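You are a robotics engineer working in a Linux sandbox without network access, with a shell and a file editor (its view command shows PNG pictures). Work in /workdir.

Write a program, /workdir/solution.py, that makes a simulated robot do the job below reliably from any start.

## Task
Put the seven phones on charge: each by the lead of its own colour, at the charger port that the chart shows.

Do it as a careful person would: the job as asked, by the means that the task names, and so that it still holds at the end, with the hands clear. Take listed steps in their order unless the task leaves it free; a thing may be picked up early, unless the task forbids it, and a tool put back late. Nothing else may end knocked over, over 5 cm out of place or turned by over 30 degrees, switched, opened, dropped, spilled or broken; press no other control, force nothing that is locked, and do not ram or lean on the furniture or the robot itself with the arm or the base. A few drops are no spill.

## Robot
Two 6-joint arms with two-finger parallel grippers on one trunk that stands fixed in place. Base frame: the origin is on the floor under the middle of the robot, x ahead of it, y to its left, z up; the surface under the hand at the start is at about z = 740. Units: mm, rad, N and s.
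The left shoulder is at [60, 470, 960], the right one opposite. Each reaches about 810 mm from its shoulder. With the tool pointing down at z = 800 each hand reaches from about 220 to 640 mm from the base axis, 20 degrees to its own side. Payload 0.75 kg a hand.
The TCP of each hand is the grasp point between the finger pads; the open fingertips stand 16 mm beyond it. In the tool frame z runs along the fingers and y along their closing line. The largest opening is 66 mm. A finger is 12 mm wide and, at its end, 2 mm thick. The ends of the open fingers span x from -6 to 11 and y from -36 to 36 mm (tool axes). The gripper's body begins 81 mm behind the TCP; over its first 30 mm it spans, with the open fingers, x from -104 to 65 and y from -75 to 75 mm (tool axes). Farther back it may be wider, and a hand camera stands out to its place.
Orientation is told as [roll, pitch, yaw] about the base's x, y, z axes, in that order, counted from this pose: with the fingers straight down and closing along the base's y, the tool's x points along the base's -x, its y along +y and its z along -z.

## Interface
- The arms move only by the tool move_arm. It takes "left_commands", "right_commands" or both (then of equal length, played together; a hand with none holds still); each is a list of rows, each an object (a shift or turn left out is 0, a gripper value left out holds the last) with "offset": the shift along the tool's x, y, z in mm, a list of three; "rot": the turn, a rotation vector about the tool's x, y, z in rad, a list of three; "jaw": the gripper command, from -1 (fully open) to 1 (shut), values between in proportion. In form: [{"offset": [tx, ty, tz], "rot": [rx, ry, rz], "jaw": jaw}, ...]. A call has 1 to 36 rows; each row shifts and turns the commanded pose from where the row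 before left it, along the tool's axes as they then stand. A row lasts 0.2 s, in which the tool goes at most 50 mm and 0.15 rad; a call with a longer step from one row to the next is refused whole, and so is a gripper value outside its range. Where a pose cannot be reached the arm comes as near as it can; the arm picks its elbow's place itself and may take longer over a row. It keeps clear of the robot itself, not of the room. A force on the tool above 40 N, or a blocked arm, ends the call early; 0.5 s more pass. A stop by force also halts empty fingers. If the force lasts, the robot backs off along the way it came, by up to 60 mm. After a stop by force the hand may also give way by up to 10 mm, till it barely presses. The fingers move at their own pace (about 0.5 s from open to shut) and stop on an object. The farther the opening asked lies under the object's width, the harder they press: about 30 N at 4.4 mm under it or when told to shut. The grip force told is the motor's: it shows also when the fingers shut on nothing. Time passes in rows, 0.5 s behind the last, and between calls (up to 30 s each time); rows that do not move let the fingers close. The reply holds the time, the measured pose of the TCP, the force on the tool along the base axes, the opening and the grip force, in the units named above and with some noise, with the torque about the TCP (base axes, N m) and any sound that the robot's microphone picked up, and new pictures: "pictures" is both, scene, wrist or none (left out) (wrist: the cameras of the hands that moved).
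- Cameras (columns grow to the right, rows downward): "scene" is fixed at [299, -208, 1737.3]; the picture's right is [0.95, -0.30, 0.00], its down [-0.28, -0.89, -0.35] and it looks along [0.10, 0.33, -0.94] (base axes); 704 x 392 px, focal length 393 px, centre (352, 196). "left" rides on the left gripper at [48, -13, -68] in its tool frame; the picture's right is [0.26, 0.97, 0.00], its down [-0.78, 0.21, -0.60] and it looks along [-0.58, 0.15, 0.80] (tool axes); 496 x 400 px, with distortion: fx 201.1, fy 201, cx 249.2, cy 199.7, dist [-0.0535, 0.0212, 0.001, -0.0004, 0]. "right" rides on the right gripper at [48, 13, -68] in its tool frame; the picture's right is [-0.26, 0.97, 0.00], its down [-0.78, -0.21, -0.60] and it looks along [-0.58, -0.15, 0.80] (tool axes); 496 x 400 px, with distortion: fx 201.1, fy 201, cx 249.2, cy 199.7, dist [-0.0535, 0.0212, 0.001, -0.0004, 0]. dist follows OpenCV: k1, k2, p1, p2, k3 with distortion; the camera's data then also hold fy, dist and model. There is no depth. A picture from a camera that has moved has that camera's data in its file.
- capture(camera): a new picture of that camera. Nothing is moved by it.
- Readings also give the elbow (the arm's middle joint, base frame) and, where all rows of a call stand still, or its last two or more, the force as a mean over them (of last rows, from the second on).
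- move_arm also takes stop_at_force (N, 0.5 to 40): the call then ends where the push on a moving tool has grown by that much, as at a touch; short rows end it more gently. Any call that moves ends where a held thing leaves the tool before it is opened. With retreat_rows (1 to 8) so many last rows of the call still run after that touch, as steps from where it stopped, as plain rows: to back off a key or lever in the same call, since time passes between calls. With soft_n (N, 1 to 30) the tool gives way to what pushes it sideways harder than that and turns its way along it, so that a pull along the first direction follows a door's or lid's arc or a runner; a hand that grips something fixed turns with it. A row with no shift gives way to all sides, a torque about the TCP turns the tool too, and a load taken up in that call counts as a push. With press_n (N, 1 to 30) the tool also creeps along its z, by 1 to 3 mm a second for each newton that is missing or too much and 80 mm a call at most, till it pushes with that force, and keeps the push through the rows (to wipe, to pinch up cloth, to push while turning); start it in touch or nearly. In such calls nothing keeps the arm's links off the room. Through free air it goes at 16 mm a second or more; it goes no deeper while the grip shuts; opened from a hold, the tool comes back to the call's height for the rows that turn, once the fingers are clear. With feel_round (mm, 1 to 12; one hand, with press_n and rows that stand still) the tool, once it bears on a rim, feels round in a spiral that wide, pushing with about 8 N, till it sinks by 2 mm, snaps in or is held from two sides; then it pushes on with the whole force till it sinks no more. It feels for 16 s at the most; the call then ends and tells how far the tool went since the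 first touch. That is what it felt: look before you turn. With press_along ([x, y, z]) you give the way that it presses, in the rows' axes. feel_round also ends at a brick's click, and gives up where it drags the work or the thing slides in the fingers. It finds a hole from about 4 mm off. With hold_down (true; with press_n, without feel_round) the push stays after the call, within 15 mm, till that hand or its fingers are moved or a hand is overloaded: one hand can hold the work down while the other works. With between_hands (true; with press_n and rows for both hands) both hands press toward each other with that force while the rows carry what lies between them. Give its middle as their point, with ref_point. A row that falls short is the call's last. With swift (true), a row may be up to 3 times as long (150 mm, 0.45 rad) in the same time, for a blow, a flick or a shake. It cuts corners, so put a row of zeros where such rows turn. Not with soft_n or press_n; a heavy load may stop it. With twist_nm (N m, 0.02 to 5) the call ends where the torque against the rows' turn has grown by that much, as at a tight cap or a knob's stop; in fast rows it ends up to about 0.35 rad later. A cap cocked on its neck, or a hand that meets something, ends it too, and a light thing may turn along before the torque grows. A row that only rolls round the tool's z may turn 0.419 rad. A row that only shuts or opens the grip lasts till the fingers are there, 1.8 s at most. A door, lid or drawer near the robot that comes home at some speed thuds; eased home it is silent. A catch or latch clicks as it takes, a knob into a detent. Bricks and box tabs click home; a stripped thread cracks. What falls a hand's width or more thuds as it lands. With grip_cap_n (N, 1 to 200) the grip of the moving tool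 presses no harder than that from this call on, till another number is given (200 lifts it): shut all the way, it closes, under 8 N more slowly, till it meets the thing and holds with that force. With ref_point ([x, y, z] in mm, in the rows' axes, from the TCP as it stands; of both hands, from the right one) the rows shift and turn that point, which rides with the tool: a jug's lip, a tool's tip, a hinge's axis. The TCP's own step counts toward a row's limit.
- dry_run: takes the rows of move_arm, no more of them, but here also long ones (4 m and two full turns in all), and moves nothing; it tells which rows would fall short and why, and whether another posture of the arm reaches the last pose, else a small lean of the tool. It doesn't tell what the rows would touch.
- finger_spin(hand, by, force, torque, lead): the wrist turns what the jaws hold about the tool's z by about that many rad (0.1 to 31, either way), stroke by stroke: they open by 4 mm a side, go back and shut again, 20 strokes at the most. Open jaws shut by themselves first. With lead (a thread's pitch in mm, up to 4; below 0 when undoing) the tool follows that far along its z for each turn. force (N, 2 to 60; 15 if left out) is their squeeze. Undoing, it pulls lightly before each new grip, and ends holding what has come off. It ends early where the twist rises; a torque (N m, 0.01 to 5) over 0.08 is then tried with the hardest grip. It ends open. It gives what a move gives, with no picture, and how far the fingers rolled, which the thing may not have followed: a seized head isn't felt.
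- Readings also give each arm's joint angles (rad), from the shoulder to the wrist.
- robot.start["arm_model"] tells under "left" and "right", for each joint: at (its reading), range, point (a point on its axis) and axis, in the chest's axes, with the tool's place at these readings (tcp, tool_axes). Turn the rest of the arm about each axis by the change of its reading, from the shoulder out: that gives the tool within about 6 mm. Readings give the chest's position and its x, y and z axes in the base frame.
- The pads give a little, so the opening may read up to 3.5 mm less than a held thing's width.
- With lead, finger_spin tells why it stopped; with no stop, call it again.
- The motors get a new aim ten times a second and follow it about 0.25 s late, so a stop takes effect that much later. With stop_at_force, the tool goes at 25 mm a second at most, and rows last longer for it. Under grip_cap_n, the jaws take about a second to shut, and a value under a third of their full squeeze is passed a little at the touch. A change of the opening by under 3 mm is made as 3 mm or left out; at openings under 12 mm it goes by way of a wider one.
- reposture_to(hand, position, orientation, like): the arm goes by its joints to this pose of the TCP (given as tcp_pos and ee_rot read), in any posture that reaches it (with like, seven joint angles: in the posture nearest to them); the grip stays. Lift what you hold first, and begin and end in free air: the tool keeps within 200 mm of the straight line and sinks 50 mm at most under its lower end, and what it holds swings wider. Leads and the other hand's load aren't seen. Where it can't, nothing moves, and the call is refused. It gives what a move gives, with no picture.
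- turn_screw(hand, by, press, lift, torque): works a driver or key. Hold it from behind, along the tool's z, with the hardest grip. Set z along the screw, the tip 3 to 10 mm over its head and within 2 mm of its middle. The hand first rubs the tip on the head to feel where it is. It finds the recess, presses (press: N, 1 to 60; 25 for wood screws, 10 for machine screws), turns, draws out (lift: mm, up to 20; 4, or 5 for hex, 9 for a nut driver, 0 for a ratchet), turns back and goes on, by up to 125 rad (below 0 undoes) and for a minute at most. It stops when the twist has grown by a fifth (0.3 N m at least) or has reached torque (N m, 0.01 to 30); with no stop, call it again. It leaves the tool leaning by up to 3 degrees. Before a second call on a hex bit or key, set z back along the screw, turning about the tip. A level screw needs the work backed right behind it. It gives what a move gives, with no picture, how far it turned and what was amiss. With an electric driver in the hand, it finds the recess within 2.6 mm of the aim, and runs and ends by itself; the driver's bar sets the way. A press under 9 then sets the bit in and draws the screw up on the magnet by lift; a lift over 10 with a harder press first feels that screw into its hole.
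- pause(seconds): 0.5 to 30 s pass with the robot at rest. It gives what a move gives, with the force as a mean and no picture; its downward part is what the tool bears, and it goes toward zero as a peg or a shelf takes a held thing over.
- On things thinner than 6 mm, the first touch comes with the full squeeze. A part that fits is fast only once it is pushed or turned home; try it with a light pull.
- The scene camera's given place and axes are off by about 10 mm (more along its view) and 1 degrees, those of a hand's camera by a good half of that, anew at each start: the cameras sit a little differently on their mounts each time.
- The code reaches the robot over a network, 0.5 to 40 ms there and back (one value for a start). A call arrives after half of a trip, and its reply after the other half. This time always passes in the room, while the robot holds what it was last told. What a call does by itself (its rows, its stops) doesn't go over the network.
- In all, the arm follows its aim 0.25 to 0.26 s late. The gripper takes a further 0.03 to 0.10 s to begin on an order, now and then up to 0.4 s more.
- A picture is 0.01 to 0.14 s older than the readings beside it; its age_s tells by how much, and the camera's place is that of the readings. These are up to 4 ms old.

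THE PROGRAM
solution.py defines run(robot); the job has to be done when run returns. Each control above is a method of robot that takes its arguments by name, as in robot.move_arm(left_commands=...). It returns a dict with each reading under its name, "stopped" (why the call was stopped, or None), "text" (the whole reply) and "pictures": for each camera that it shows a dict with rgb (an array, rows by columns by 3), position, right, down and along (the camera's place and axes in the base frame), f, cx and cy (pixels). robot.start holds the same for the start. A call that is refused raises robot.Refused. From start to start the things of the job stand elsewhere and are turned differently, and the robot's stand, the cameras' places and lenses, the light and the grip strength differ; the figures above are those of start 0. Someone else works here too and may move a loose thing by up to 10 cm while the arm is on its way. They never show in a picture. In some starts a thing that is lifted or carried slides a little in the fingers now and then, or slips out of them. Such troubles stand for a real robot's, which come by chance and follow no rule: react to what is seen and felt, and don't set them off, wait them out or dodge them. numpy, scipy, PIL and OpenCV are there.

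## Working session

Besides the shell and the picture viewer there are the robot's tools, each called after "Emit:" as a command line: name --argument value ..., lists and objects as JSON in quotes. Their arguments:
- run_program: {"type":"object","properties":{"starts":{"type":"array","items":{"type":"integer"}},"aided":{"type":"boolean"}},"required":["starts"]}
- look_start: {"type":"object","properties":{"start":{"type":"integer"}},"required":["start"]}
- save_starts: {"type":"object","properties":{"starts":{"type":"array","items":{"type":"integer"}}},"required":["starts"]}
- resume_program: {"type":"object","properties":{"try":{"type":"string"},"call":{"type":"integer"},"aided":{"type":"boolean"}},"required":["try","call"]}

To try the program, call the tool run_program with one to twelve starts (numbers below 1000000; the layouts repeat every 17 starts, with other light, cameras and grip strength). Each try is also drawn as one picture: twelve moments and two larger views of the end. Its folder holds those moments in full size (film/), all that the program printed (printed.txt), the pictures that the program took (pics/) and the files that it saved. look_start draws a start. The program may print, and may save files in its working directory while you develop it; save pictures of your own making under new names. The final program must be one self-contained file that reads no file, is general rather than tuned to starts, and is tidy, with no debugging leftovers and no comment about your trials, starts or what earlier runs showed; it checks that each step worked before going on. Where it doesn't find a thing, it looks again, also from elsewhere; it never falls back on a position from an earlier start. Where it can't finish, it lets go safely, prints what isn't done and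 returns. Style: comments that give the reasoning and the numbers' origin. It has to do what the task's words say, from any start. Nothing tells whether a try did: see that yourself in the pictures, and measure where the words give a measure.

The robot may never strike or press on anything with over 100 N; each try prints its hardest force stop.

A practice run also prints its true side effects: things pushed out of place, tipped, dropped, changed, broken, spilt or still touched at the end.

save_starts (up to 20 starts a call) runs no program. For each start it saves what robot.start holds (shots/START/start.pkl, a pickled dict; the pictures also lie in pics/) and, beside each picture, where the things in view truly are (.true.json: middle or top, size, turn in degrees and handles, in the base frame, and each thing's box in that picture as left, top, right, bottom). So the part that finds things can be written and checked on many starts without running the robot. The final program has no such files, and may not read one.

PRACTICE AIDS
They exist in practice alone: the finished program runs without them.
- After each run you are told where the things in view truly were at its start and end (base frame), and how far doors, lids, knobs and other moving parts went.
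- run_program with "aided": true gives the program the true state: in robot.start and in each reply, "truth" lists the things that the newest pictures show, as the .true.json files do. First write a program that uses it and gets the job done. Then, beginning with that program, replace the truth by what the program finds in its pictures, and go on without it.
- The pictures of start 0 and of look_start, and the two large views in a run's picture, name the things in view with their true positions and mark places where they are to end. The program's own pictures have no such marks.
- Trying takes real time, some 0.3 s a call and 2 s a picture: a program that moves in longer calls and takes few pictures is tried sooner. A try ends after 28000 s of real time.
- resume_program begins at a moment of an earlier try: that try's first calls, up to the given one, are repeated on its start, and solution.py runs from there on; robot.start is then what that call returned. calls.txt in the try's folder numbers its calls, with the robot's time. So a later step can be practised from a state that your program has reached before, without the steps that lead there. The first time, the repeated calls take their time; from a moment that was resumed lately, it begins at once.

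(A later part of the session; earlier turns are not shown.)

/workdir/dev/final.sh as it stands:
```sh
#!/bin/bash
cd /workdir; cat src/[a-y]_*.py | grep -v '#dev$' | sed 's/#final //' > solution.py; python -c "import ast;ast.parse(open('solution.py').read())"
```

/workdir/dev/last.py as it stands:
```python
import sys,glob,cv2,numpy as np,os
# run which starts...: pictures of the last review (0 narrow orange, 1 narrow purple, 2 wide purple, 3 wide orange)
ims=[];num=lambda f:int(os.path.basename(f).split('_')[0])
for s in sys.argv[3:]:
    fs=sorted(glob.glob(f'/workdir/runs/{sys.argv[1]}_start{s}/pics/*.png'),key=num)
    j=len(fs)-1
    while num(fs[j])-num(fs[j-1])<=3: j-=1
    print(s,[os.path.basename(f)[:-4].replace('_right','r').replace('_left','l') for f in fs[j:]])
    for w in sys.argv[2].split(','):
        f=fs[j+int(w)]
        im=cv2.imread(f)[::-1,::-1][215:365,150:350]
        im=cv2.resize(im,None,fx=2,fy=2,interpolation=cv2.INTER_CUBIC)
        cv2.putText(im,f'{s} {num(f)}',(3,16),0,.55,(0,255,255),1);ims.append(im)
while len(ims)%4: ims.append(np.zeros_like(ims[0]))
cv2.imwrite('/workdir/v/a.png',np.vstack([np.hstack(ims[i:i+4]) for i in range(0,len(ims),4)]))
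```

Emit:
resume_program --try "040_start213" --call 861 --aided true

```text
start 213: the program ran to its end; ended at 1742 s after 82 calls; force stops 8, the hardest at 40 N; side effects: none; picture: runs/042_start213/film.png
truly, at the start (base frame, mm): red lead middle [283.0, 310.0, 742.0]; wide red plug middle [389.0, 282.0, 744.0], turned -117.0 degrees; narrow red plug middle [366.0, 242.0, 744.0], turned -117.0 degrees; white lead middle [397.0, 444.0, 742.0]; wide white plug middle [505.0, 420.0, 744.0], turned -114.0 degrees; narrow white plug middle [484.0, 379.0, 744.0], turned -114.0 degrees; green lead middle [298.0, 120.0, 743.0]; wide green plug middle [407.0, 99.0, 744.0], turned -113.0 degrees; narrow green plug middle [387.0, 58.0, 744.0], turned -113.0 degrees; yellow lead middle [340.0, 195.0, 742.0]; wide yellow plug middle [450.0, 206.0, 744.0], turned -97.0 degrees; narrow yellow plug middle [442.0, 160.0, 744.0], turned -97.0 degrees; blue lead middle [382.0, -2.0, 742.0]; wide blue plug middle [483.0, -45.0, 744.0], turned -125.0 degrees; narrow blue plug middle [455.0, -81.0, 744.0], turned -125.0 degrees; purple lead middle [367.0, 114.0, 742.0]
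truly, at the end (base frame, mm): red lead middle [446.0, 276.0, 765.0]; wide red plug middle [500.0, 182.0, 760.0], turned -91.0 degrees; narrow red plug middle [550.0, 342.0, 795.0], turned -89.0 degrees; white lead middle [429.0, 260.0, 765.0]; wide white plug middle [500.0, 228.0, 760.0], turned -92.0 degrees; narrow white plug middle [550.0, 258.0, 795.0], turned -91.0 degrees; green lead middle [439.0, 120.0, 758.0]; wide green plug middle [500.0, 44.0, 760.0], turned -91.0 degrees; narrow green plug middle [550.0, 174.0, 795.0], turned -90.0 degrees; yellow lead middle [429.0, 84.0, 766.0]; wide yellow plug middle [500.0, 136.0, 760.0], turned -90.0 degrees; narrow yellow plug middle [550.0, 90.0, 795.0], turned -89.0 degrees; blue lead middle [428.0, 29.0, 759.0]; wide blue plug middle [500.0, 90.0, 760.0], turned -90.0 degrees; narrow blue plug middle [550.0, 6.0, 795.0], turned -92.0 degrees; purple lead middle [437.0, -99.0, 761.0]
pressed [('green', 'narrow')] snaps [(14, 0), (0, 0)]
All seven phones are on charge.
```

```bash
cd /workdir; for r in 041_start211 042_start213; do grep -B1 -A24 "PRESS" runs/$r/notes.txt | grep -v "  down" | cut -c1-130 | head -26; echo; done; dev/final.sh; cp -r src old/src_043; cp solution.py old/solution_final_043.py; awk 'length>120' solution.py | wc -l; diff old/solution_final_040.py solution.py
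```

```text
#26   sitting blue narrow 0.94 [-2.08  0.62 -0.01 -0.22 -0.27 -6.66] ([549.0, 8.0, 795.0] -98.00 94)
#26 PRESS blue narrow
#26   grip (6.98 7.38 left 40.00 15 0.00)
#36   shut 12.00 27.50 [ 0.71 -0.1   2.42  1.22 -0.19 -0.03]
#37   push 2.00 [ 6.    0.08 -0.09] [-1.7 -0.1  2. ] False False
#38   push 4.00 [ 6.08 -0.02 -0.07] [-14.2  12.8   2.7] False False
#39   push 6.00 [ 6.17 -0.   -0.18] [-7.9  1.9  2.7] False False
#40   push 8.00 [ 6.26 -0.1  -0.18] [-12.    4.6   2.2] False False
#41   push 10.00 [ 6.27 -0.18 -0.21] [-17.8  10.8   1.9] False False
#42   push 12.00 [ 6.35 -0.35 -0.35] [-23.6  13.4   0.8] False False
#43   push 14.00 [ 6.45 -0.39 -0.36] [-26.3  14.7   2.3] False False
#44   push 16.00 [ 6.67 -0.45 -0.41] [-28.3  15.4   3.2] False False
#45   push 18.00 [ 7.59 -0.64 -0.39] [-32.3  17.1   2.3] False False
#46   push 26.00 [ 7.5  -0.16 -0.15] [  6.3 -10.3   3.1] False True
#47   relaxed [ 7.47 -0.23 -0.46] [  8.7 -10.1   0.5] False
#52   sitting orange narrow 0.99 [ 0.21 -0.05 -0.47  0.   -0.73 -0.13] None
#53   sitting purple narrow 0.93 [ 1.17  0.29  0.3  -0.17  1.64  0.86] None
#54   sitting purple wide 0.88 [-0.44  0.22  0.04 -0.01  1.52 -0.55] ([500.0, -48.0, 760.0] -90.00 90)
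#55   sitting orange wide 0.70 [ 0.37 -0.8  -0.56  0.83 -4.55  4.02] None
#56   sitting blue narrow 0.87 [-2.01 -0.2   0.31 -0.15 -1.11  0.59] ([550.0, 6.0, 795.0] -89.00 93)
#57   sitting green wide 0.94 [-0.92  0.16  0.41 -0.39  0.58 -2.78] ([500.0, 45.0, 760.0] -92.00 90)
#59   sitting yellow narrow 1.00 [-0.98 -0.08  0.37 -0.03 -0.58  0.68] ([550.0, 90.0, 795.0] -89.00 92)

#38   sitting green narrow 1.00 [-1.13 -0.21  0.05  2.26  2.34  6.22] ([549.0, 172.0, 795.0] -83.00 92)
#38 PRESS green narrow
#38   grip (14 6.48 left 30.00 15 0.00)
#47   shut 11.90 32.70 [-1.35  0.27  0.28  0.87  0.09  0.14]
#48   push 2.00 [ 6.    0.3  -0.05] [-5.2  3.6  2.6] False False
#49   push 4.00 [ 5.99  0.28 -0.18] [-6.4  1.9  2.5] False False
#50   push 6.00 [ 5.99  0.09 -0.22] [-10.2   3.6   0.2] False False
#51   push 8.00 [ 6.08 -0.01 -0.22] [-8.6  1.   1. ] False False
#52   push 10.00 [ 6.2  -0.06 -0.29] [-13.1   3.    0.9] False False
#53   push 12.00 [ 6.28 -0.19 -0.33] [-16.4   3.1  -0.1] False False
#54   push 14.00 [ 6.28 -0.25 -0.4 ] [-14.7   0.7   1.3] False False
#55   push 16.00 [ 6.48 -0.34 -0.52] [-19.8   4.    0.4] False False
#56   push 18.00 [ 6.88 -0.5  -0.41] [-15.7  -1.7  -0.1] False False
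#57   push 20.00 [ 6.99 -0.6  -0.47] [-22.1   2.8  -0.8] False False
#58   push 22.00 [ 7.09 -0.79 -0.48] [-25.8   3.7   0.8] False False
#59   push 24.00 [ 7.19 -0.75 -0.6 ] [-31.7   5.8   0.5] False False
#60   push 26.00 [ 7.09 -0.84 -0.81] [-33.6   5.8   0.1] False False
#61   push 34.00 [7.7  0.37 0.52] [-3.   1.7  4.8] False True
#62   relaxed [7.6  0.27 0.52] [-8.1  6.9  5.3] False
#66   sitting orange narrow 0.93 [-0.61 -0.39  0.35 -3.4   3.42  2.49] None
#67   sitting purple narrow 0.94 [-1.    0.02  0.27 -0.4   2.21  1.7 ] None
#68   sitting purple wide 1.00 [-0.74  0.03  0.35  0.17  1.46 -0.68] None

0
1570a1571
>             cocked = abs(pose.heading) / DEG if pose else 0
1572c1573
<             if out > 3.9 or pose and abs(pose.heading) > 11 * DEG and not self.redone[end]:
---
>             if out > 3.9 or cocked > 11 and not self.redone[end]:
1575c1576,1577
<             elif pose and out > (1.8 if end.plug is WIDE else 2.8) and end not in self.pressed:
---
>             # Beyond 5 degrees a plug's corner bears on the face and draws the tongue back.
>             elif pose and (out > (1.8 if end.plug is WIDE else 2.8) or cocked > 5) and end not in self.pressed:
1823c1825
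<         """A plug that a cord has tugged at may have left its latch unheard; if not, a push does no harm."""
---
>         """Squares and pushes a plug that its cord has tugged at, and that may have left its latch unheard."""
```

Emit:
run_program --starts '[216,217,218,219,220,221,222,223,224,225,226,227]' --aided false

```text
start 216: the program ran to its end; ended at 1359 s after 760 calls; force stops 4, the hardest at 40 N; side effects: none; picture: runs/043_start216/film.png
truly, at the start (base frame, mm): red lead middle [252.0, 260.0, 742.0]; wide red plug middle [359.0, 284.0, 744.0], turned -90.0 degrees; narrow red plug middle [357.0, 238.0, 744.0], turned -90.0 degrees; white lead middle [333.0, 421.0, 742.0]; wide white plug middle [443.0, 435.0, 744.0], turned -95.0 degrees; narrow white plug middle [436.0, 390.0, 744.0], turned -95.0 degrees; green lead middle [275.0, 135.0, 742.0]; wide green plug middle [380.0, 170.0, 744.0], turned -84.0 degrees; narrow green plug middle [383.0, 124.0, 744.0], turned -84.0 degrees; yellow lead middle [371.0, 187.0, 743.0]; wide yellow plug middle [474.0, 221.0, 744.0], turned -84.0 degrees; narrow yellow plug middle [477.0, 175.0, 744.0], turned -84.0 degrees; blue lead middle [298.0, -40.0, 743.0]; wide blue plug middle [408.0, -37.0, 745.0], turned -98.0 degrees; narrow blue plug middle [398.0, -80.0, 744.0], turned -101.0 degrees; purple lead middle [338.0, 11.0, 743.0]
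truly, at the end (base frame, mm): red lead middle [444.0, 325.0, 767.0]; wide red plug middle [501.0, 232.0, 760.0], turned -90.0 degrees; narrow red plug middle [550.0, 392.0, 796.0], turned -90.0 degrees; white lead middle [444.0, 333.0, 763.0]; wide white plug middle [500.0, 278.0, 760.0], turned -91.0 degrees; narrow white plug middle [550.0, 308.0, 795.0], turned -90.0 degrees; green lead middle [442.0, 178.0, 766.0]; wide green plug middle [500.0, 94.0, 760.0], turned -91.0 degrees; narrow green plug middle [550.0, 224.0, 795.0], turned -89.0 degrees; yellow lead middle [434.0, 151.0, 755.0]; wide yellow plug middle [500.0, 186.0, 760.0], turned -90.0 degrees; narrow yellow plug middle [550.0, 140.0, 795.0], turned -91.0 degrees; blue lead middle [430.0, 79.0, 759.0]; wide blue plug middle [500.0, 140.0, 760.0], turned -89.0 degrees; narrow blue plug middle [550.0, 56.0, 796.0], turned -93.0 degrees; purple lead middle [432.0, -45.0, 763.0]
All seven phones are on charge.

start 217: the program ran to its end; ended at 1503 s after 836 calls; force stops 6, the hardest at 40 N; side effects: none; picture: runs/043_start217/film.png
truly, at the start (base frame, mm): red lead middle [376.0, 221.0, 742.0]; wide red plug middle [468.0, 280.0, 744.0], turned -70.0 degrees; narrow red plug middle [482.0, 236.0, 744.0], turned -70.0 degrees; white lead middle [438.0, 304.0, 742.0]; wide white plug middle [531.0, 364.0, 744.0], turned -68.0 degrees; narrow white plug middle [546.0, 320.0, 744.0], turned -68.0 degrees; green lead middle [381.0, 18.0, 742.0]; wide green plug middle [481.0, 56.0, 744.0], turned -84.0 degrees; narrow green plug middle [492.0, 11.0, 744.0], turned -82.0 degrees; yellow lead middle [308.0, 117.0, 742.0]; wide yellow plug middle [392.0, 189.0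, 744.0], turned -61.0 degrees; narrow yellow plug middle [412.0, 148.0, 744.0], turned -61.0 degrees; blue lead middle [287.0, -60.0, 742.0]; wide blue plug middle [394.0, -69.0, 744.0], turned -107.0 degrees; narrow blue plug middle [383.0, -113.0, 744.0], turned -109.0 degrees; purple lead middle [285.0, 23.0, 744.0]
truly, at the end (base frame, mm): red lead middle [447.0, 274.0, 769.0]; wide red plug middle [500.0, 182.0, 760.0], turned -91.0 degrees; narrow red plug middle [550.0, 342.0, 795.0], turned -89.0 degrees; white lead middle [432.0, 264.0, 765.0]; wide white plug middle [500.0, 228.0, 760.0], turned -90.0 degrees; narrow white plug middle [550.0, 258.0, 796.0], turned -90.0 degrees; green lead middle [442.0, 128.0, 765.0]; wide green plug middle [500.0, 44.0, 760.0], turned -91.0 degrees; narrow green plug middle [550.0, 174.0, 795.0], turned -90.0 degrees; yellow lead middle [438.0, 93.0, 755.0]; wide yellow plug middle [500.0, 136.0, 760.0], turned -90.0 degrees; narrow yellow plug middle [550.0, 90.0, 795.0], turned -91.0 degrees; blue lead middle [428.0, 29.0, 760.0]; wide blue plug middle [500.0, 90.0, 760.0], turned -89.0 degrees; narrow blue plug middle [550.0, 6.0, 795.0], turned -91.0 degrees; purple lead middle [431.0, -91.0, 761.0]
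All seven phones are on charge.

start 218: the program ran to its end; ended at 1203 s after 676 calls; force stops 3, the hardest at 40 N; side effects: none; picture: runs/043_start218/film.png
truly, at the start (base frame, mm): red lead middle [306.0, 299.0, 742.0]; wide red plug middle [415.0, 314.0, 744.0], turned -94.0 degrees; narrow red plug middle [409.0, 268.0, 744.0], turned -94.0 degrees; white lead middle [296.0, 456.0, 742.0]; wide white plug middle [406.0, 447.0, 744.0], turned -107.0 degrees; narrow white plug middle [390.0, 404.0, 744.0], turned -107.0 degrees; green lead middle [406.0, 144.0, 742.0]; wide green plug middle [484.0, 222.0, 744.0], turned -89.0 degrees; narrow green plug middle [483.0, 176.0, 744.0], turned -89.0 degrees; yellow lead middle [301.0, 222.0, 742.0]; wide yellow plug middle [406.0, 187.0, 744.0], turned -121.0 degrees; narrow yellow plug middle [380.0, 148.0, 744.0], turned -121.0 degrees; blue lead middle [257.0, -80.0, 742.0]; wide blue plug middle [366.0, -93.0, 744.0], turned -109.0 degrees; narrow blue plug middle [349.0, -136.0, 744.0], turned -109.0 degrees; purple lead middle [330.0, -53.0, 742.0]
truly, at the end (base frame, mm): red lead middle [448.0, 274.0, 761.0]; wide red plug middle [501.0, 182.0, 760.0], turned -90.0 degrees; narrow red plug middle [550.0, 342.0, 795.0], turned -89.0 degrees; white lead middle [441.0, 280.0, 764.0]; wide white plug middle [500.0, 228.0, 760.0], turned -90.0 degrees; narrow white plug middle [550.0, 258.0, 795.0], turned -90.0 degrees; green lead middle [456.0, 120.0, 766.0]; wide green plug middle [500.0, 44.0, 760.0], turned -91.0 degrees; narrow green plug middle [550.0, 174.0, 796.0], turned -91.0 degrees; yellow lead middle [438.0, 74.0, 759.0]; wide yellow plug middle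 [500.0, 136.0, 760.0], turned -90.0 degrees; narrow yellow plug middle [550.0, 90.0, 795.0], turned -90.0 degrees; blue lead middle [428.0, 29.0, 758.0]; wide blue plug middle [500.0, 90.0, 760.0], turned -90.0 degrees; narrow blue plug middle [550.0, 6.0, 795.0], turned -92.0 degrees; purple lead middle [425.0, -65.0, 759.0]
All seven phones are on charge.

start 219: the program ran to its end; ended at 1849 s after 970 calls; force stops 6, the hardest at 40 N; side effects: none; picture: runs/043_start219/film.png
truly, at the start (base frame, mm): red lead middle [384.0, 207.0, 742.0]; wide red plug middle [481.0, 257.0, 744.0], turned -75.0 degrees; narrow red plug middle [491.0, 212.0, 744.0], turned -75.0 degrees; white lead middle [397.0, 467.0, 742.0]; wide white plug middle [502.0, 434.0, 744.0], turned -120.0 degrees; narrow white plug middle [477.0, 395.0, 744.0], turned -120.0 degrees; green lead middle [384.0, 98.0, 744.0]; wide green plug middle [487.0, 132.0, 744.0], turned -85.0 degrees; narrow green plug middle [492.0, 87.0, 744.0], turned -86.0 degrees; yellow lead middle [301.0, 98.0, 744.0]; wide yellow plug middle [405.0, 138.0, 744.0], turned -83.0 degrees; narrow yellow plug middle [408.0, 91.0, 744.0], turned -79.0 degrees; blue lead middle [392.0, -180.0, 742.0]; wide blue plug middle [477.0, -134.0, 744.0], turned -54.0 degrees; narrow blue plug middle [503.0, -172.0, 744.0], turned -54.0 degrees; purple lead middle [364.0, 53.0, 743.0]
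truly, at the end (base frame, mm): red lead middle [448.0, 274.0, 762.0]; wide red plug middle [500.0, 182.0, 760.0], turned -90.0 degrees; narrow red plug middle [550.0, 341.0, 795.0], turned -88.0 degrees; white lead middle [441.0, 280.0, 764.0]; wide white plug middle [500.0, 228.0, 760.0], turned -91.0 degrees; narrow white plug middle [550.0, 258.0, 795.0], turned -90.0 degrees; green lead middle [460.0, 140.0, 763.0]; wide green plug middle [500.0, 44.0, 760.0], turned -91.0 degrees; narrow green plug middle [550.0, 173.0, 796.0], turned -88.0 degrees; yellow lead middle [435.0, 97.0, 756.0]; wide yellow plug middle [500.0, 136.0, 760.0], turned -91.0 degrees; narrow yellow plug middle [550.0, 90.0, 795.0], turned -90.0 degrees; blue lead middle [426.0, 39.0, 761.0]; wide blue plug middle [500.0, 90.0, 760.0], turned -89.0 degrees; narrow blue plug middle [550.0, 6.0, 795.0], turned -90.0 degrees; purple lead middle [471.0, -115.0, 770.0]
The narrow green plug: the fingers shut on something else than the plug alone.
The wide purple plug: the fingers are 7.8 mm apart, which is not the plug's width.
The wide purple plug: the fingers are 7.8 mm apart, which is not the plug's width.
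The wide purple plug: stopped in row 2 (right hand): the force on the tool passed its limit at 40 N (the readings are from after the stop); the commanded pose is now the measured one.
The narrow purple plug: the fingers are 6.8 mm apart, which is not the plug's width.
While laying the plug down, the right hand stopped short.
The narrow purple plug: the fingers are 7.0 mm apart, which is not the plug's width.
All seven phones are on charge.

start 220: the program ran to its end; ended at 2112 s after 1139 calls; force stops 3, the hardest at 48 N; side effects: none; picture: runs/043_start220/film.png
truly, at the start (base frame, mm): red lead middle [270.0, 316.0, 742.0]; wide red plug middle [377.0, 289.0, 744.0], turned -116.0 degrees; narrow red plug middle [355.0, 249.0, 744.0], turned -116.0 degrees; white lead middle [343.0, 397.0, 742.0]; wide white plug middle [453.0, 386.0, 744.0], turned -108.0 degrees; narrow white plug middle [437.0, 343.0, 744.0], turned -108.0 degrees; green lead middle [375.0, 106.0, 742.0]; wide green plug middle [483.0, 126.0, 744.0], turned -91.0 degrees; narrow green plug middle [479.0, 80.0, 744.0], turned -91.0 degrees; yellow lead middle [252.0, 164.0, 742.0]; wide yellow plug middle [357.0, 198.0, 744.0], turned -84.0 degrees; narrow yellow plug middle [360.0, 152.0, 744.0], turned -84.0 degrees; blue lead middle [346.0, -158.0, 742.0]; wide blue plug middle [435.0, -94.0, 744.0], turned -66.0 degrees; narrow blue plug middle [451.0, -137.0, 744.0], turned -66.0 degrees; purple lead middle [298.0, -48.0, 742.0]
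truly, at the end (base frame, mm): red lead middle [456.0, 305.0, 754.0]; wide red plug middle [500.0, 183.0, 760.0], turned -93.0 degrees; narrow red plug middle [547.0, 345.0, 788.0], turned -99.0 degrees; white lead middle [451.0, 269.0, 776.0]; wide white plug middle [500.0, 228.0, 760.0], turned 90.0 degrees; narrow white plug middle [550.0, 258.0, 795.0], turned 90.0 degrees; green lead middle [443.0, 129.0, 760.0]; wide green plug middle [500.0, 44.0, 760.0], turned -91.0 degrees; narrow green plug middle [550.0, 174.0, 795.0], turned -90.0 degrees; yellow lead middle [430.0, 84.0, 763.0]; wide yellow plug middle [500.0, 136.0, 760.0], turned -90.0 degrees; narrow yellow plug middle [550.0, 90.0, 795.0], turned -90.0 degrees; blue lead middle [426.0, 26.0, 762.0]; wide blue plug middle [500.0, 90.0, 760.0], turned -88.0 degrees; narrow blue plug middle [549.0, 5.0, 796.0], turned -88.0 degrees; purple lead middle [431.0, -94.0, 763.0]
The narrow white plug: stopped in row 11 (left hand): the force on the tool changed by as much as was asked; the commanded pose now lies on the row's line, as far along as the tool got.
The narrow white plug: the fingers are too far forward for the plug to go home.
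The wide white plug: the fingers did not shut on the white cord alone.
The wide white plug: the fingers did not shut on the white cord alone.
The wide white plug: the fingers did not shut on the white cord alone.
The wide white plug: stopped in row 3 (left hand): the force on the tool passed its limit at 48 N (the readings are from after the stop); the commanded pose is now the measured one.
The wide white plug: the fingers did not shut on the white cord alone.
The narrow white plug: the fingers are 7.0 mm apart, which is not the plug's width.
All seven phones are on charge.

start 221: the program ran to its end; ended at 1412 s after 731 calls; force stops 1, the hardest at 40 N; side effects: none; picture: runs/043_start221/film.png
truly, at the start (base frame, mm): red lead middle [380.0, 347.0, 742.0]; wide red plug middle [493.0, 346.0, 744.0], turned -115.0 degrees; narrow red plug middle [472.0, 306.0, 744.0], turned -115.0 degrees; white lead middle [295.0, 398.0, 742.0]; wide white plug middle [402.0, 428.0, 744.0], turned -87.0 degrees; narrow white plug middle [402.0, 382.0, 744.0], turned -87.0 degrees; green lead middle [381.0, 35.0, 742.0]; wide green plug middle [484.0, 74.0, 744.0], turned -81.0 degrees; narrow green plug middle [489.0, 28.0, 744.0], turned -81.0 degrees; yellow lead middle [301.0, 229.0, 742.0]; wide yellow plug middle [411.0, 217.0, 744.0], turned -108.0 degrees; narrow yellow plug middle [394.0, 174.0, 744.0], turned -108.0 degrees; blue lead middle [283.0, -80.0, 742.0]; wide blue plug middle [388.0, -115.0, 744.0], turned -120.0 degrees; narrow blue plug middle [363.0, -153.0, 744.0], turned -120.0 degrees; purple lead middle [369.0, -70.0, 742.0]
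truly, at the end (base frame, mm): red lead middle [452.0, 279.0, 762.0]; wide red plug middle [500.0, 182.0, 760.0], turned -91.0 degrees; narrow red plug middle [550.0, 342.0, 796.0], turned -89.0 degrees; white lead middle [444.0, 282.0, 764.0]; wide white plug middle [500.0, 228.0, 760.0], turned -90.0 degrees; narrow white plug middle [550.0, 258.0, 796.0], turned -90.0 degrees; green lead middle [452.0, 129.0, 758.0]; wide green plug middle [500.0, 44.0, 760.0], turned -91.0 degrees; narrow green plug middle [550.0, 174.0, 796.0], turned -90.0 degrees; yellow lead middle [429.0, 84.0, 764.0]; wide yellow plug middle [500.0, 136.0, 760.0], turned -90.0 degrees; narrow yellow plug middle [550.0, 90.0, 795.0], turned -90.0 degrees; blue lead middle [427.0, 32.0, 760.0]; wide blue plug middle [500.0, 90.0, 760.0], turned -89.0 degrees; narrow blue plug middle [550.0, 6.0, 795.0], turned -91.0 degrees; purple lead middle [446.0, -102.0, 762.0]
All seven phones are on charge.

start 222: the program ran to its end; ended at 1234 s after 701 calls; force stops 3, the hardest at 40 N; side effects: none; picture: runs/043_start222/film.png
truly, at the start (base frame, mm): red lead middle [412.0, 334.0, 744.0]; wide red plug middle [520.0, 365.0, 744.0], turned -105.0 degrees; narrow red plug middle [506.0, 321.0, 744.0], turned -105.0 degrees; white lead middle [333.0, 344.0, 742.0]; wide white plug middle [427.0, 402.0, 744.0], turned -70.0 degrees; narrow white plug middle [440.0, 358.0, 744.0], turned -70.0 degrees; green lead middle [287.0, 57.0, 742.0]; wide green plug middle [388.0, 99.0, 744.0], turned -80.0 degrees; narrow green plug middle [395.0, 54.0, 744.0], turned -80.0 degrees; yellow lead middle [304.0, 218.0, 742.0]; wide yellow plug middle [412.0, 239.0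, 744.0], turned -91.0 degrees; narrow yellow plug middle [409.0, 193.0, 744.0], turned -91.0 degrees; blue lead middle [276.0, -42.0, 742.0]; wide blue plug middle [379.0, -81.0, 744.0], turned -123.0 degrees; narrow blue plug middle [352.0, -118.0, 744.0], turned -123.0 degrees; purple lead middle [371.0, 59.0, 746.0]
truly, at the end (base frame, mm): red lead middle [450.0, 271.0, 762.0]; wide red plug middle [500.0, 182.0, 760.0], turned -91.0 degrees; narrow red plug middle [550.0, 341.0, 795.0], turned -85.0 degrees; white lead middle [442.0, 281.0, 764.0]; wide white plug middle [500.0, 228.0, 760.0], turned -91.0 degrees; narrow white plug middle [550.0, 258.0, 796.0], turned -90.0 degrees; green lead middle [447.0, 128.0, 759.0]; wide green plug middle [500.0, 44.0, 760.0], turned -91.0 degrees; narrow green plug middle [550.0, 173.0, 795.0], turned -88.0 degrees; yellow lead middle [429.0, 85.0, 762.0]; wide yellow plug middle [500.0, 136.0, 760.0], turned -90.0 degrees; narrow yellow plug middle [550.0, 90.0, 795.0], turned -89.0 degrees; blue lead middle [428.0, 28.0, 758.0]; wide blue plug middle [500.0, 90.0, 760.0], turned -90.0 degrees; narrow blue plug middle [550.0, 6.0, 795.0], turned -91.0 degrees; purple lead middle [432.0, -91.0, 763.0]
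All seven phones are on charge.

start 223: the program ran to its end; ended at 1690 s after 933 calls; force stops 8, the hardest at 40 N; side effects: none; picture: runs/043_start223/film.png
truly, at the start (base frame, mm): red lead middle [339.0, 298.0, 742.0]; wide red plug middle [449.0, 303.0, 744.0], turned -99.0 degrees; narrow red plug middle [440.0, 258.0, 744.0], turned -99.0 degrees; white lead middle [412.0, 377.0, 742.0]; wide white plug middle [485.0, 460.0, 744.0], turned -54.0 degrees; narrow white plug middle [511.0, 422.0, 744.0], turned -54.0 degrees; green lead middle [379.0, 160.0, 743.0]; wide green plug middle [488.0, 155.0, 744.0], turned -104.0 degrees; narrow green plug middle [475.0, 111.0, 744.0], turned -102.0 degrees; yellow lead middle [286.0, 169.0, 743.0]; wide yellow plug middle [395.0, 201.0, 744.0], turned -84.0 degrees; narrow yellow plug middle [390.0, 155.0, 744.0], turned -85.0 degrees; blue lead middle [305.0, -130.0, 742.0]; wide blue plug middle [401.0, -78.0, 744.0], turned -74.0 degrees; narrow blue plug middle [412.0, -123.0, 744.0], turned -74.0 degrees; purple lead middle [295.0, -28.0, 742.0]
truly, at the end (base frame, mm): red lead middle [448.0, 275.0, 762.0]; wide red plug middle [500.0, 182.0, 760.0], turned -91.0 degrees; narrow red plug middle [550.0, 342.0, 796.0], turned -89.0 degrees; white lead middle [442.0, 281.0, 764.0]; wide white plug middle [500.0, 228.0, 760.0], turned -90.0 degrees; narrow white plug middle [550.0, 258.0, 795.0], turned -90.0 degrees; green lead middle [448.0, 125.0, 757.0]; wide green plug middle [500.0, 44.0, 760.0], turned -90.0 degrees; narrow green plug middle [550.0, 174.0, 795.0], turned -90.0 degrees; yellow lead middle [452.0, 85.0, 755.0]; wide yellow plug middle [500.0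, 136.0, 760.0], turned -91.0 degrees; narrow yellow plug middle [550.0, 90.0, 795.0], turned -90.0 degrees; blue lead middle [430.0, 19.0, 758.0]; wide blue plug middle [498.0, 89.0, 760.0], turned -86.0 degrees; narrow blue plug middle [549.0, 6.0, 795.0], turned -89.0 degrees; purple lead middle [438.0, -105.0, 765.0]
The narrow blue plug: the plug cannot be made out between the fingers.
The narrow blue plug: the plug cannot be made out between the fingers.
While laying the plug down, the left hand stopped short.
The narrow blue plug: the plug cannot be made out between the fingers.
All seven phones are on charge.

start 224: the program ran to its end; ended at 1321 s after 747 calls; force stops 3, the hardest at 40 N; side effects: none; picture: runs/043_start224/film.png
truly, at the start (base frame, mm): red lead middle [431.0, 340.0, 742.0]; wide red plug middle [521.0, 403.0, 744.0], turned -67.0 degrees; narrow red plug middle [537.0, 359.0, 744.0], turned -67.0 degrees; white lead middle [415.0, 501.0, 742.0]; wide white plug middle [525.0, 498.0, 744.0], turned -104.0 degrees; narrow white plug middle [512.0, 454.0, 744.0], turned -104.0 degrees; green lead middle [332.0, 153.0, 742.0]; wide green plug middle [435.0, 172.0, 744.0], turned -94.0 degrees; narrow green plug middle [442.0, 132.0, 744.0], turned -95.0 degrees; yellow lead middle [374.0, 223.0, 742.0]; wide yellow plug middle [471.0, 279.0, 744.0], turned -67.0 degrees; narrow yellow plug middle [479.0, 236.0, 744.0], turned -73.0 degrees; blue lead middle [409.0, -72.0, 742.0]; wide blue plug middle [511.0, -113.0, 744.0], turned -124.0 degrees; narrow blue plug middle [484.0, -150.0, 744.0], turned -124.0 degrees; purple lead middle [381.0, 38.0, 742.0]
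truly, at the end (base frame, mm): red lead middle [448.0, 324.0, 761.0]; wide red plug middle [500.0, 232.0, 760.0], turned -91.0 degrees; narrow red plug middle [550.0, 392.0, 795.0], turned -88.0 degrees; white lead middle [442.0, 331.0, 765.0]; wide white plug middle [500.0, 278.0, 760.0], turned -90.0 degrees; narrow white plug middle [550.0, 308.0, 796.0], turned -90.0 degrees; green lead middle [454.0, 187.0, 757.0]; wide green plug middle [500.0, 94.0, 760.0], turned -91.0 degrees; narrow green plug middle [550.0, 224.0, 795.0], turned -89.0 degrees; yellow lead middle [436.0, 146.0, 756.0]; wide yellow plug middle [500.0, 186.0, 760.0], turned -90.0 degrees; narrow yellow plug middle [550.0, 140.0, 795.0], turned -91.0 degrees; blue lead middle [431.0, 78.0, 758.0]; wide blue plug middle [500.0, 140.0, 760.0], turned -90.0 degrees; narrow blue plug middle [550.0, 56.0, 795.0], turned -91.0 degrees; purple lead middle [431.0, -41.0, 761.0]
All seven phones are on charge.

start 225: the program ran to its end; ended at 7565 s after 3404 calls; force stops 9, the hardest at 46 N; side effects: none; picture: runs/043_start225/film.png
truly, at the start (base frame, mm): red lead middle [314.0, 289.0, 744.0]; wide red plug middle [409.0, 346.0, 745.0], turned -72.0 degrees; narrow red plug middle [422.0, 297.0, 744.0], turned -71.0 degrees; white lead middle [276.0, 388.0, 742.0]; wide white plug middle [347.0, 472.0, 744.0], turned -53.0 degrees; narrow white plug middle [374.0, 434.0, 744.0], turned -53.0 degrees; green lead middle [391.0, 71.0, 743.0]; wide green plug middle [470.0, 147.0, 744.0], turned -59.0 degrees; narrow green plug middle [492.0, 107.0, 744.0], turned -59.0 degrees; yellow lead middle [368.0, 282.0, 742.0]; wide yellow plug middle [470.0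, 241.0, 744.0], turned -123.0 degrees; narrow yellow plug middle [443.0, 204.0, 744.0], turned -124.0 degrees; blue lead middle [285.0, -118.0, 742.0]; wide blue plug middle [370.0, -48.0, 744.0], turned -62.0 degrees; narrow blue plug middle [389.0, -89.0, 744.0], turned -62.0 degrees; purple lead middle [362.0, 37.0, 743.0]
truly, at the end (base frame, mm): red lead middle [448.0, 325.0, 761.0]; wide red plug middle [500.0, 232.0, 760.0], turned -91.0 degrees; narrow red plug middle [550.0, 392.0, 795.0], turned -89.0 degrees; white lead middle [437.0, 323.0, 766.0]; wide white plug middle [500.0, 278.0, 760.0], turned -89.0 degrees; narrow white plug middle [550.0, 308.0, 795.0], turned -90.0 degrees; green lead middle [443.0, 179.0, 761.0]; wide green plug middle [500.0, 94.0, 760.0], turned -91.0 degrees; narrow green plug middle [550.0, 224.0, 795.0], turned -90.0 degrees; yellow lead middle [429.0, 136.0, 762.0]; wide yellow plug middle [500.0, 186.0, 760.0], turned -90.0 degrees; narrow yellow plug middle [550.0, 140.0, 795.0], turned -89.0 degrees; blue lead middle [429.0, 77.0, 759.0]; wide blue plug middle [500.0, 139.0, 760.0], turned -86.0 degrees; narrow blue plug middle [550.0, 57.0, 795.0], turned -94.0 degrees; purple lead middle [394.0, -52.0, 755.0]
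.8 mm apart, which is not the plug's width.
While laying the plug down, the right hand stopped short.
The narrow purple plug: the right hand stopped short.
the right hand stopped short.
The narrow purple plug: the plug is not where it was seen.
The narrow purple plug: the fingers are 6.8 mm apart, which is not the plug's width.
The narrow purple plug: the fingers are 6.8 mm apart, which is not the plug's width.
While laying the plug down, the right hand stopped short.
The narrow purple plug: neither it nor its cord lies where a hand can take it.
The wide orange plug: the fingers did not shut on the orange cord alone.
The wide orange plug: the fingers did not shut on the orange cord alone.
The narrow purple plug: the fingers are 6.8 mm apart, which is not the plug's width.
While laying the plug down, the right hand stopped short.
The narrow purple plug: the right hand cannot reach [-172. -290.   34.].
The narrow purple plug: the fingers shut on something else than the plug alone.
The narrow purple plug: the fingers shut on something else than the plug alone.
The narrow purple plug: stopped in row 4 (left hand): the force on the tool passed its limit at 46 N (the readings are from after the stop); the commanded pose is now the measured one.
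The narrow purple plug: the fingers are 6.8 mm apart, which is not the plug's width.
The narrow purple plug: the fingers are 6.8 mm apart, which is not the plug's width.
The narrow purple plug: the fingers are 6.8 mm apart, which is not the plug's width.
The narrow purple plug: the fingers are 6.8 mm apart, which is not the plug's width.
The narrow purple plug: the fingers are 6.8 mm apart, which is not the plug's width.
The narrow purple plug: the fingers are 6.8 mm apart, which is not the plug's width.
The narrow purple plug: the right hand stopped short.
The narrow purple plug: the fingers are 6.8 mm apart, which is not the plug's width.
The narrow purple plug: the plug is not where it was seen.
The narrow purple plug: the fingers are 6.8 mm apart, which is not the plug's width.
The narrow purple plug: the fingers are 6.8 mm apart, which is not the plug's width.
The narrow purple plug: the fingers are 6.8 mm apart, which is not the plug's width.
The narrow purple plug: the fingers are 6.8 mm apart, which is not the plug's width.
The narrow purple plug: the right hand stopped short.
The narrow purple plug: the right hand stopped short.
While parking, the right hand stopped short.
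Not plugged in: the narrow purple plug.

start 226: the program ran to its end; ended at 1468 s after 803 calls; force stops 3, the hardest at 40 N; side effects: none; picture: runs/043_start226/film.png
truly, at the start (base frame, mm): red lead middle [407.0, 319.0, 744.0]; wide red plug middle [498.0, 376.0, 744.0], turned -103.0 degrees; narrow red plug middle [486.0, 332.0, 744.0], turned -103.0 degrees; white lead middle [320.0, 286.0, 742.0]; wide white plug middle [417.0, 340.0, 744.0], turned -73.0 degrees; narrow white plug middle [428.0, 295.0, 744.0], turned -73.0 degrees; green lead middle [277.0, 87.0, 742.0]; wide green plug middle [387.0, 96.0, 744.0], turned -97.0 degrees; narrow green plug middle [378.0, 51.0, 744.0], turned -97.0 degrees; yellow lead middle [279.0, 150.0, 742.0]; wide yellow plug middle [386.0, 176.0, 744.0], turned -88.0 degrees; narrow yellow plug middle [385.0, 130.0, 744.0], turned -88.0 degrees; blue lead middle [376.0, -104.0, 742.0]; wide blue plug middle [481.0, -71.0, 744.0], turned -85.0 degrees; narrow blue plug middle [483.0, -118.0, 744.0], turned -85.0 degrees; purple lead middle [407.0, 50.0, 742.0]
truly, at the end (base frame, mm): red lead middle [456.0, 270.0, 762.0]; wide red plug middle [500.0, 182.0, 760.0], turned -91.0 degrees; narrow red plug middle [550.0, 342.0, 796.0], turned -88.0 degrees; white lead middle [432.0, 266.0, 795.0]; wide white plug middle [500.0, 228.0, 761.0], turned -89.0 degrees; narrow white plug middle [550.0, 258.0, 796.0], turned -90.0 degrees; green lead middle [442.0, 129.0, 762.0]; wide green plug middle [500.0, 44.0, 760.0], turned -91.0 degrees; narrow green plug middle [550.0, 174.0, 795.0], turned -90.0 degrees; yellow lead middle [431.0, 83.0, 762.0]; wide yellow plug middle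 [500.0, 136.0, 760.0], turned -90.0 degrees; narrow yellow plug middle [550.0, 90.0, 795.0], turned -90.0 degrees; blue lead middle [453.0, -1.0, 759.0]; wide blue plug middle [500.0, 90.0, 760.0], turned -89.0 degrees; narrow blue plug middle [550.0, 7.0, 795.0], turned -94.0 degrees; purple lead middle [461.0, -119.0, 760.0]
All seven phones are on charge.

start 227: the program ran to its end; ended at 1583 s after 828 calls; force stops 5, the hardest at 40 N; side effects: none; picture: runs/043_start227/film.png
truly, at the start (base frame, mm): red lead middle [377.0, 193.0, 743.0]; wide red plug middle [484.0, 220.0, 744.0], turned -88.0 degrees; narrow red plug middle [482.0, 174.0, 744.0], turned -88.0 degrees; white lead middle [364.0, 413.0, 742.0]; wide white plug middle [462.0, 466.0, 744.0], turned -74.0 degrees; narrow white plug middle [472.0, 421.0, 744.0], turned -74.0 degrees; green lead middle [326.0, 59.0, 742.0]; wide green plug middle [431.0, 93.0, 744.0], turned -84.0 degrees; narrow green plug middle [434.0, 47.0, 744.0], turned -84.0 degrees; yellow lead middle [302.0, 206.0, 743.0]; wide yellow plug middle [411.0, 198.0, 745.0], turned -107.0 degrees; narrow yellow plug middle [396.0, 151.0, 744.0], turned -112.0 degrees; blue lead middle [411.0, -187.0, 746.0]; wide blue plug middle [513.0, -151.0, 744.0], turned -82.0 degrees; narrow blue plug middle [517.0, -196.0, 744.0], turned -82.0 degrees; purple lead middle [320.0, -63.0, 742.0]
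truly, at the end (base frame, mm): red lead middle [450.0, 273.0, 760.0]; wide red plug middle [500.0, 182.0, 760.0], turned -91.0 degrees; narrow red plug middle [550.0, 342.0, 796.0], turned -88.0 degrees; white lead middle [442.0, 280.0, 764.0]; wide white plug middle [501.0, 228.0, 760.0], turned -90.0 degrees; narrow white plug middle [550.0, 258.0, 795.0], turned -90.0 degrees; green lead middle [443.0, 129.0, 765.0]; wide green plug middle [500.0, 44.0, 760.0], turned -91.0 degrees; narrow green plug middle [550.0, 174.0, 795.0], turned -89.0 degrees; yellow lead middle [441.0, 96.0, 753.0]; wide yellow plug middle [500.0, 136.0, 760.0], turned -91.0 degrees; narrow yellow plug middle [550.0, 90.0, 795.0], turned -91.0 degrees; blue lead middle [432.0, 26.0, 756.0]; wide blue plug middle [500.0, 90.0, 760.0], turned -90.0 degrees; narrow blue plug middle [550.0, 6.0, 795.0], turned -91.0 degrees; purple lead middle [432.0, -97.0, 762.0]
All seven phones are on charge.
```

```bash
cd /workdir; python dev/last.py 043 3 220 223; python - <<'E'
import cv2,numpy as np,glob,os
num=lambda f:int(os.path.basename(f).split('_')[0])
fs=sorted(glob.glob('runs/043_start220/pics/*.png'),key=num)[-6:]
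ims=[]
for f in fs:
    im=cv2.imread(f)[::-1,::-1][160:400,100:400]
    im=cv2.resize(im,None,fx=1.75,fy=1.75,interpolation=cv2.INTER_CUBIC);cv2.putText(im,os.path.basename(f),(3,16),0,.55,(0,255,255),1);ims.append(im)
cv2.imwrite('v/a.png',np.vstack([np.hstack(ims[:3]),np.hstack(ims[3:])]))
E
```

```text
220 ['1192r', '1193r', '1194r', '1195r', '1196r', '1198l', '1199l', '1200l', '1201l', '1202l', '1203l', '1204l', '1205l', '1206l', '1207l', '1208l', '1209l']
223 ['985r', '986r', '987r', '988r', '989r', '991l', '992l', '993l', '994l', '995l', '996l', '997l', '998l', '999l']
```

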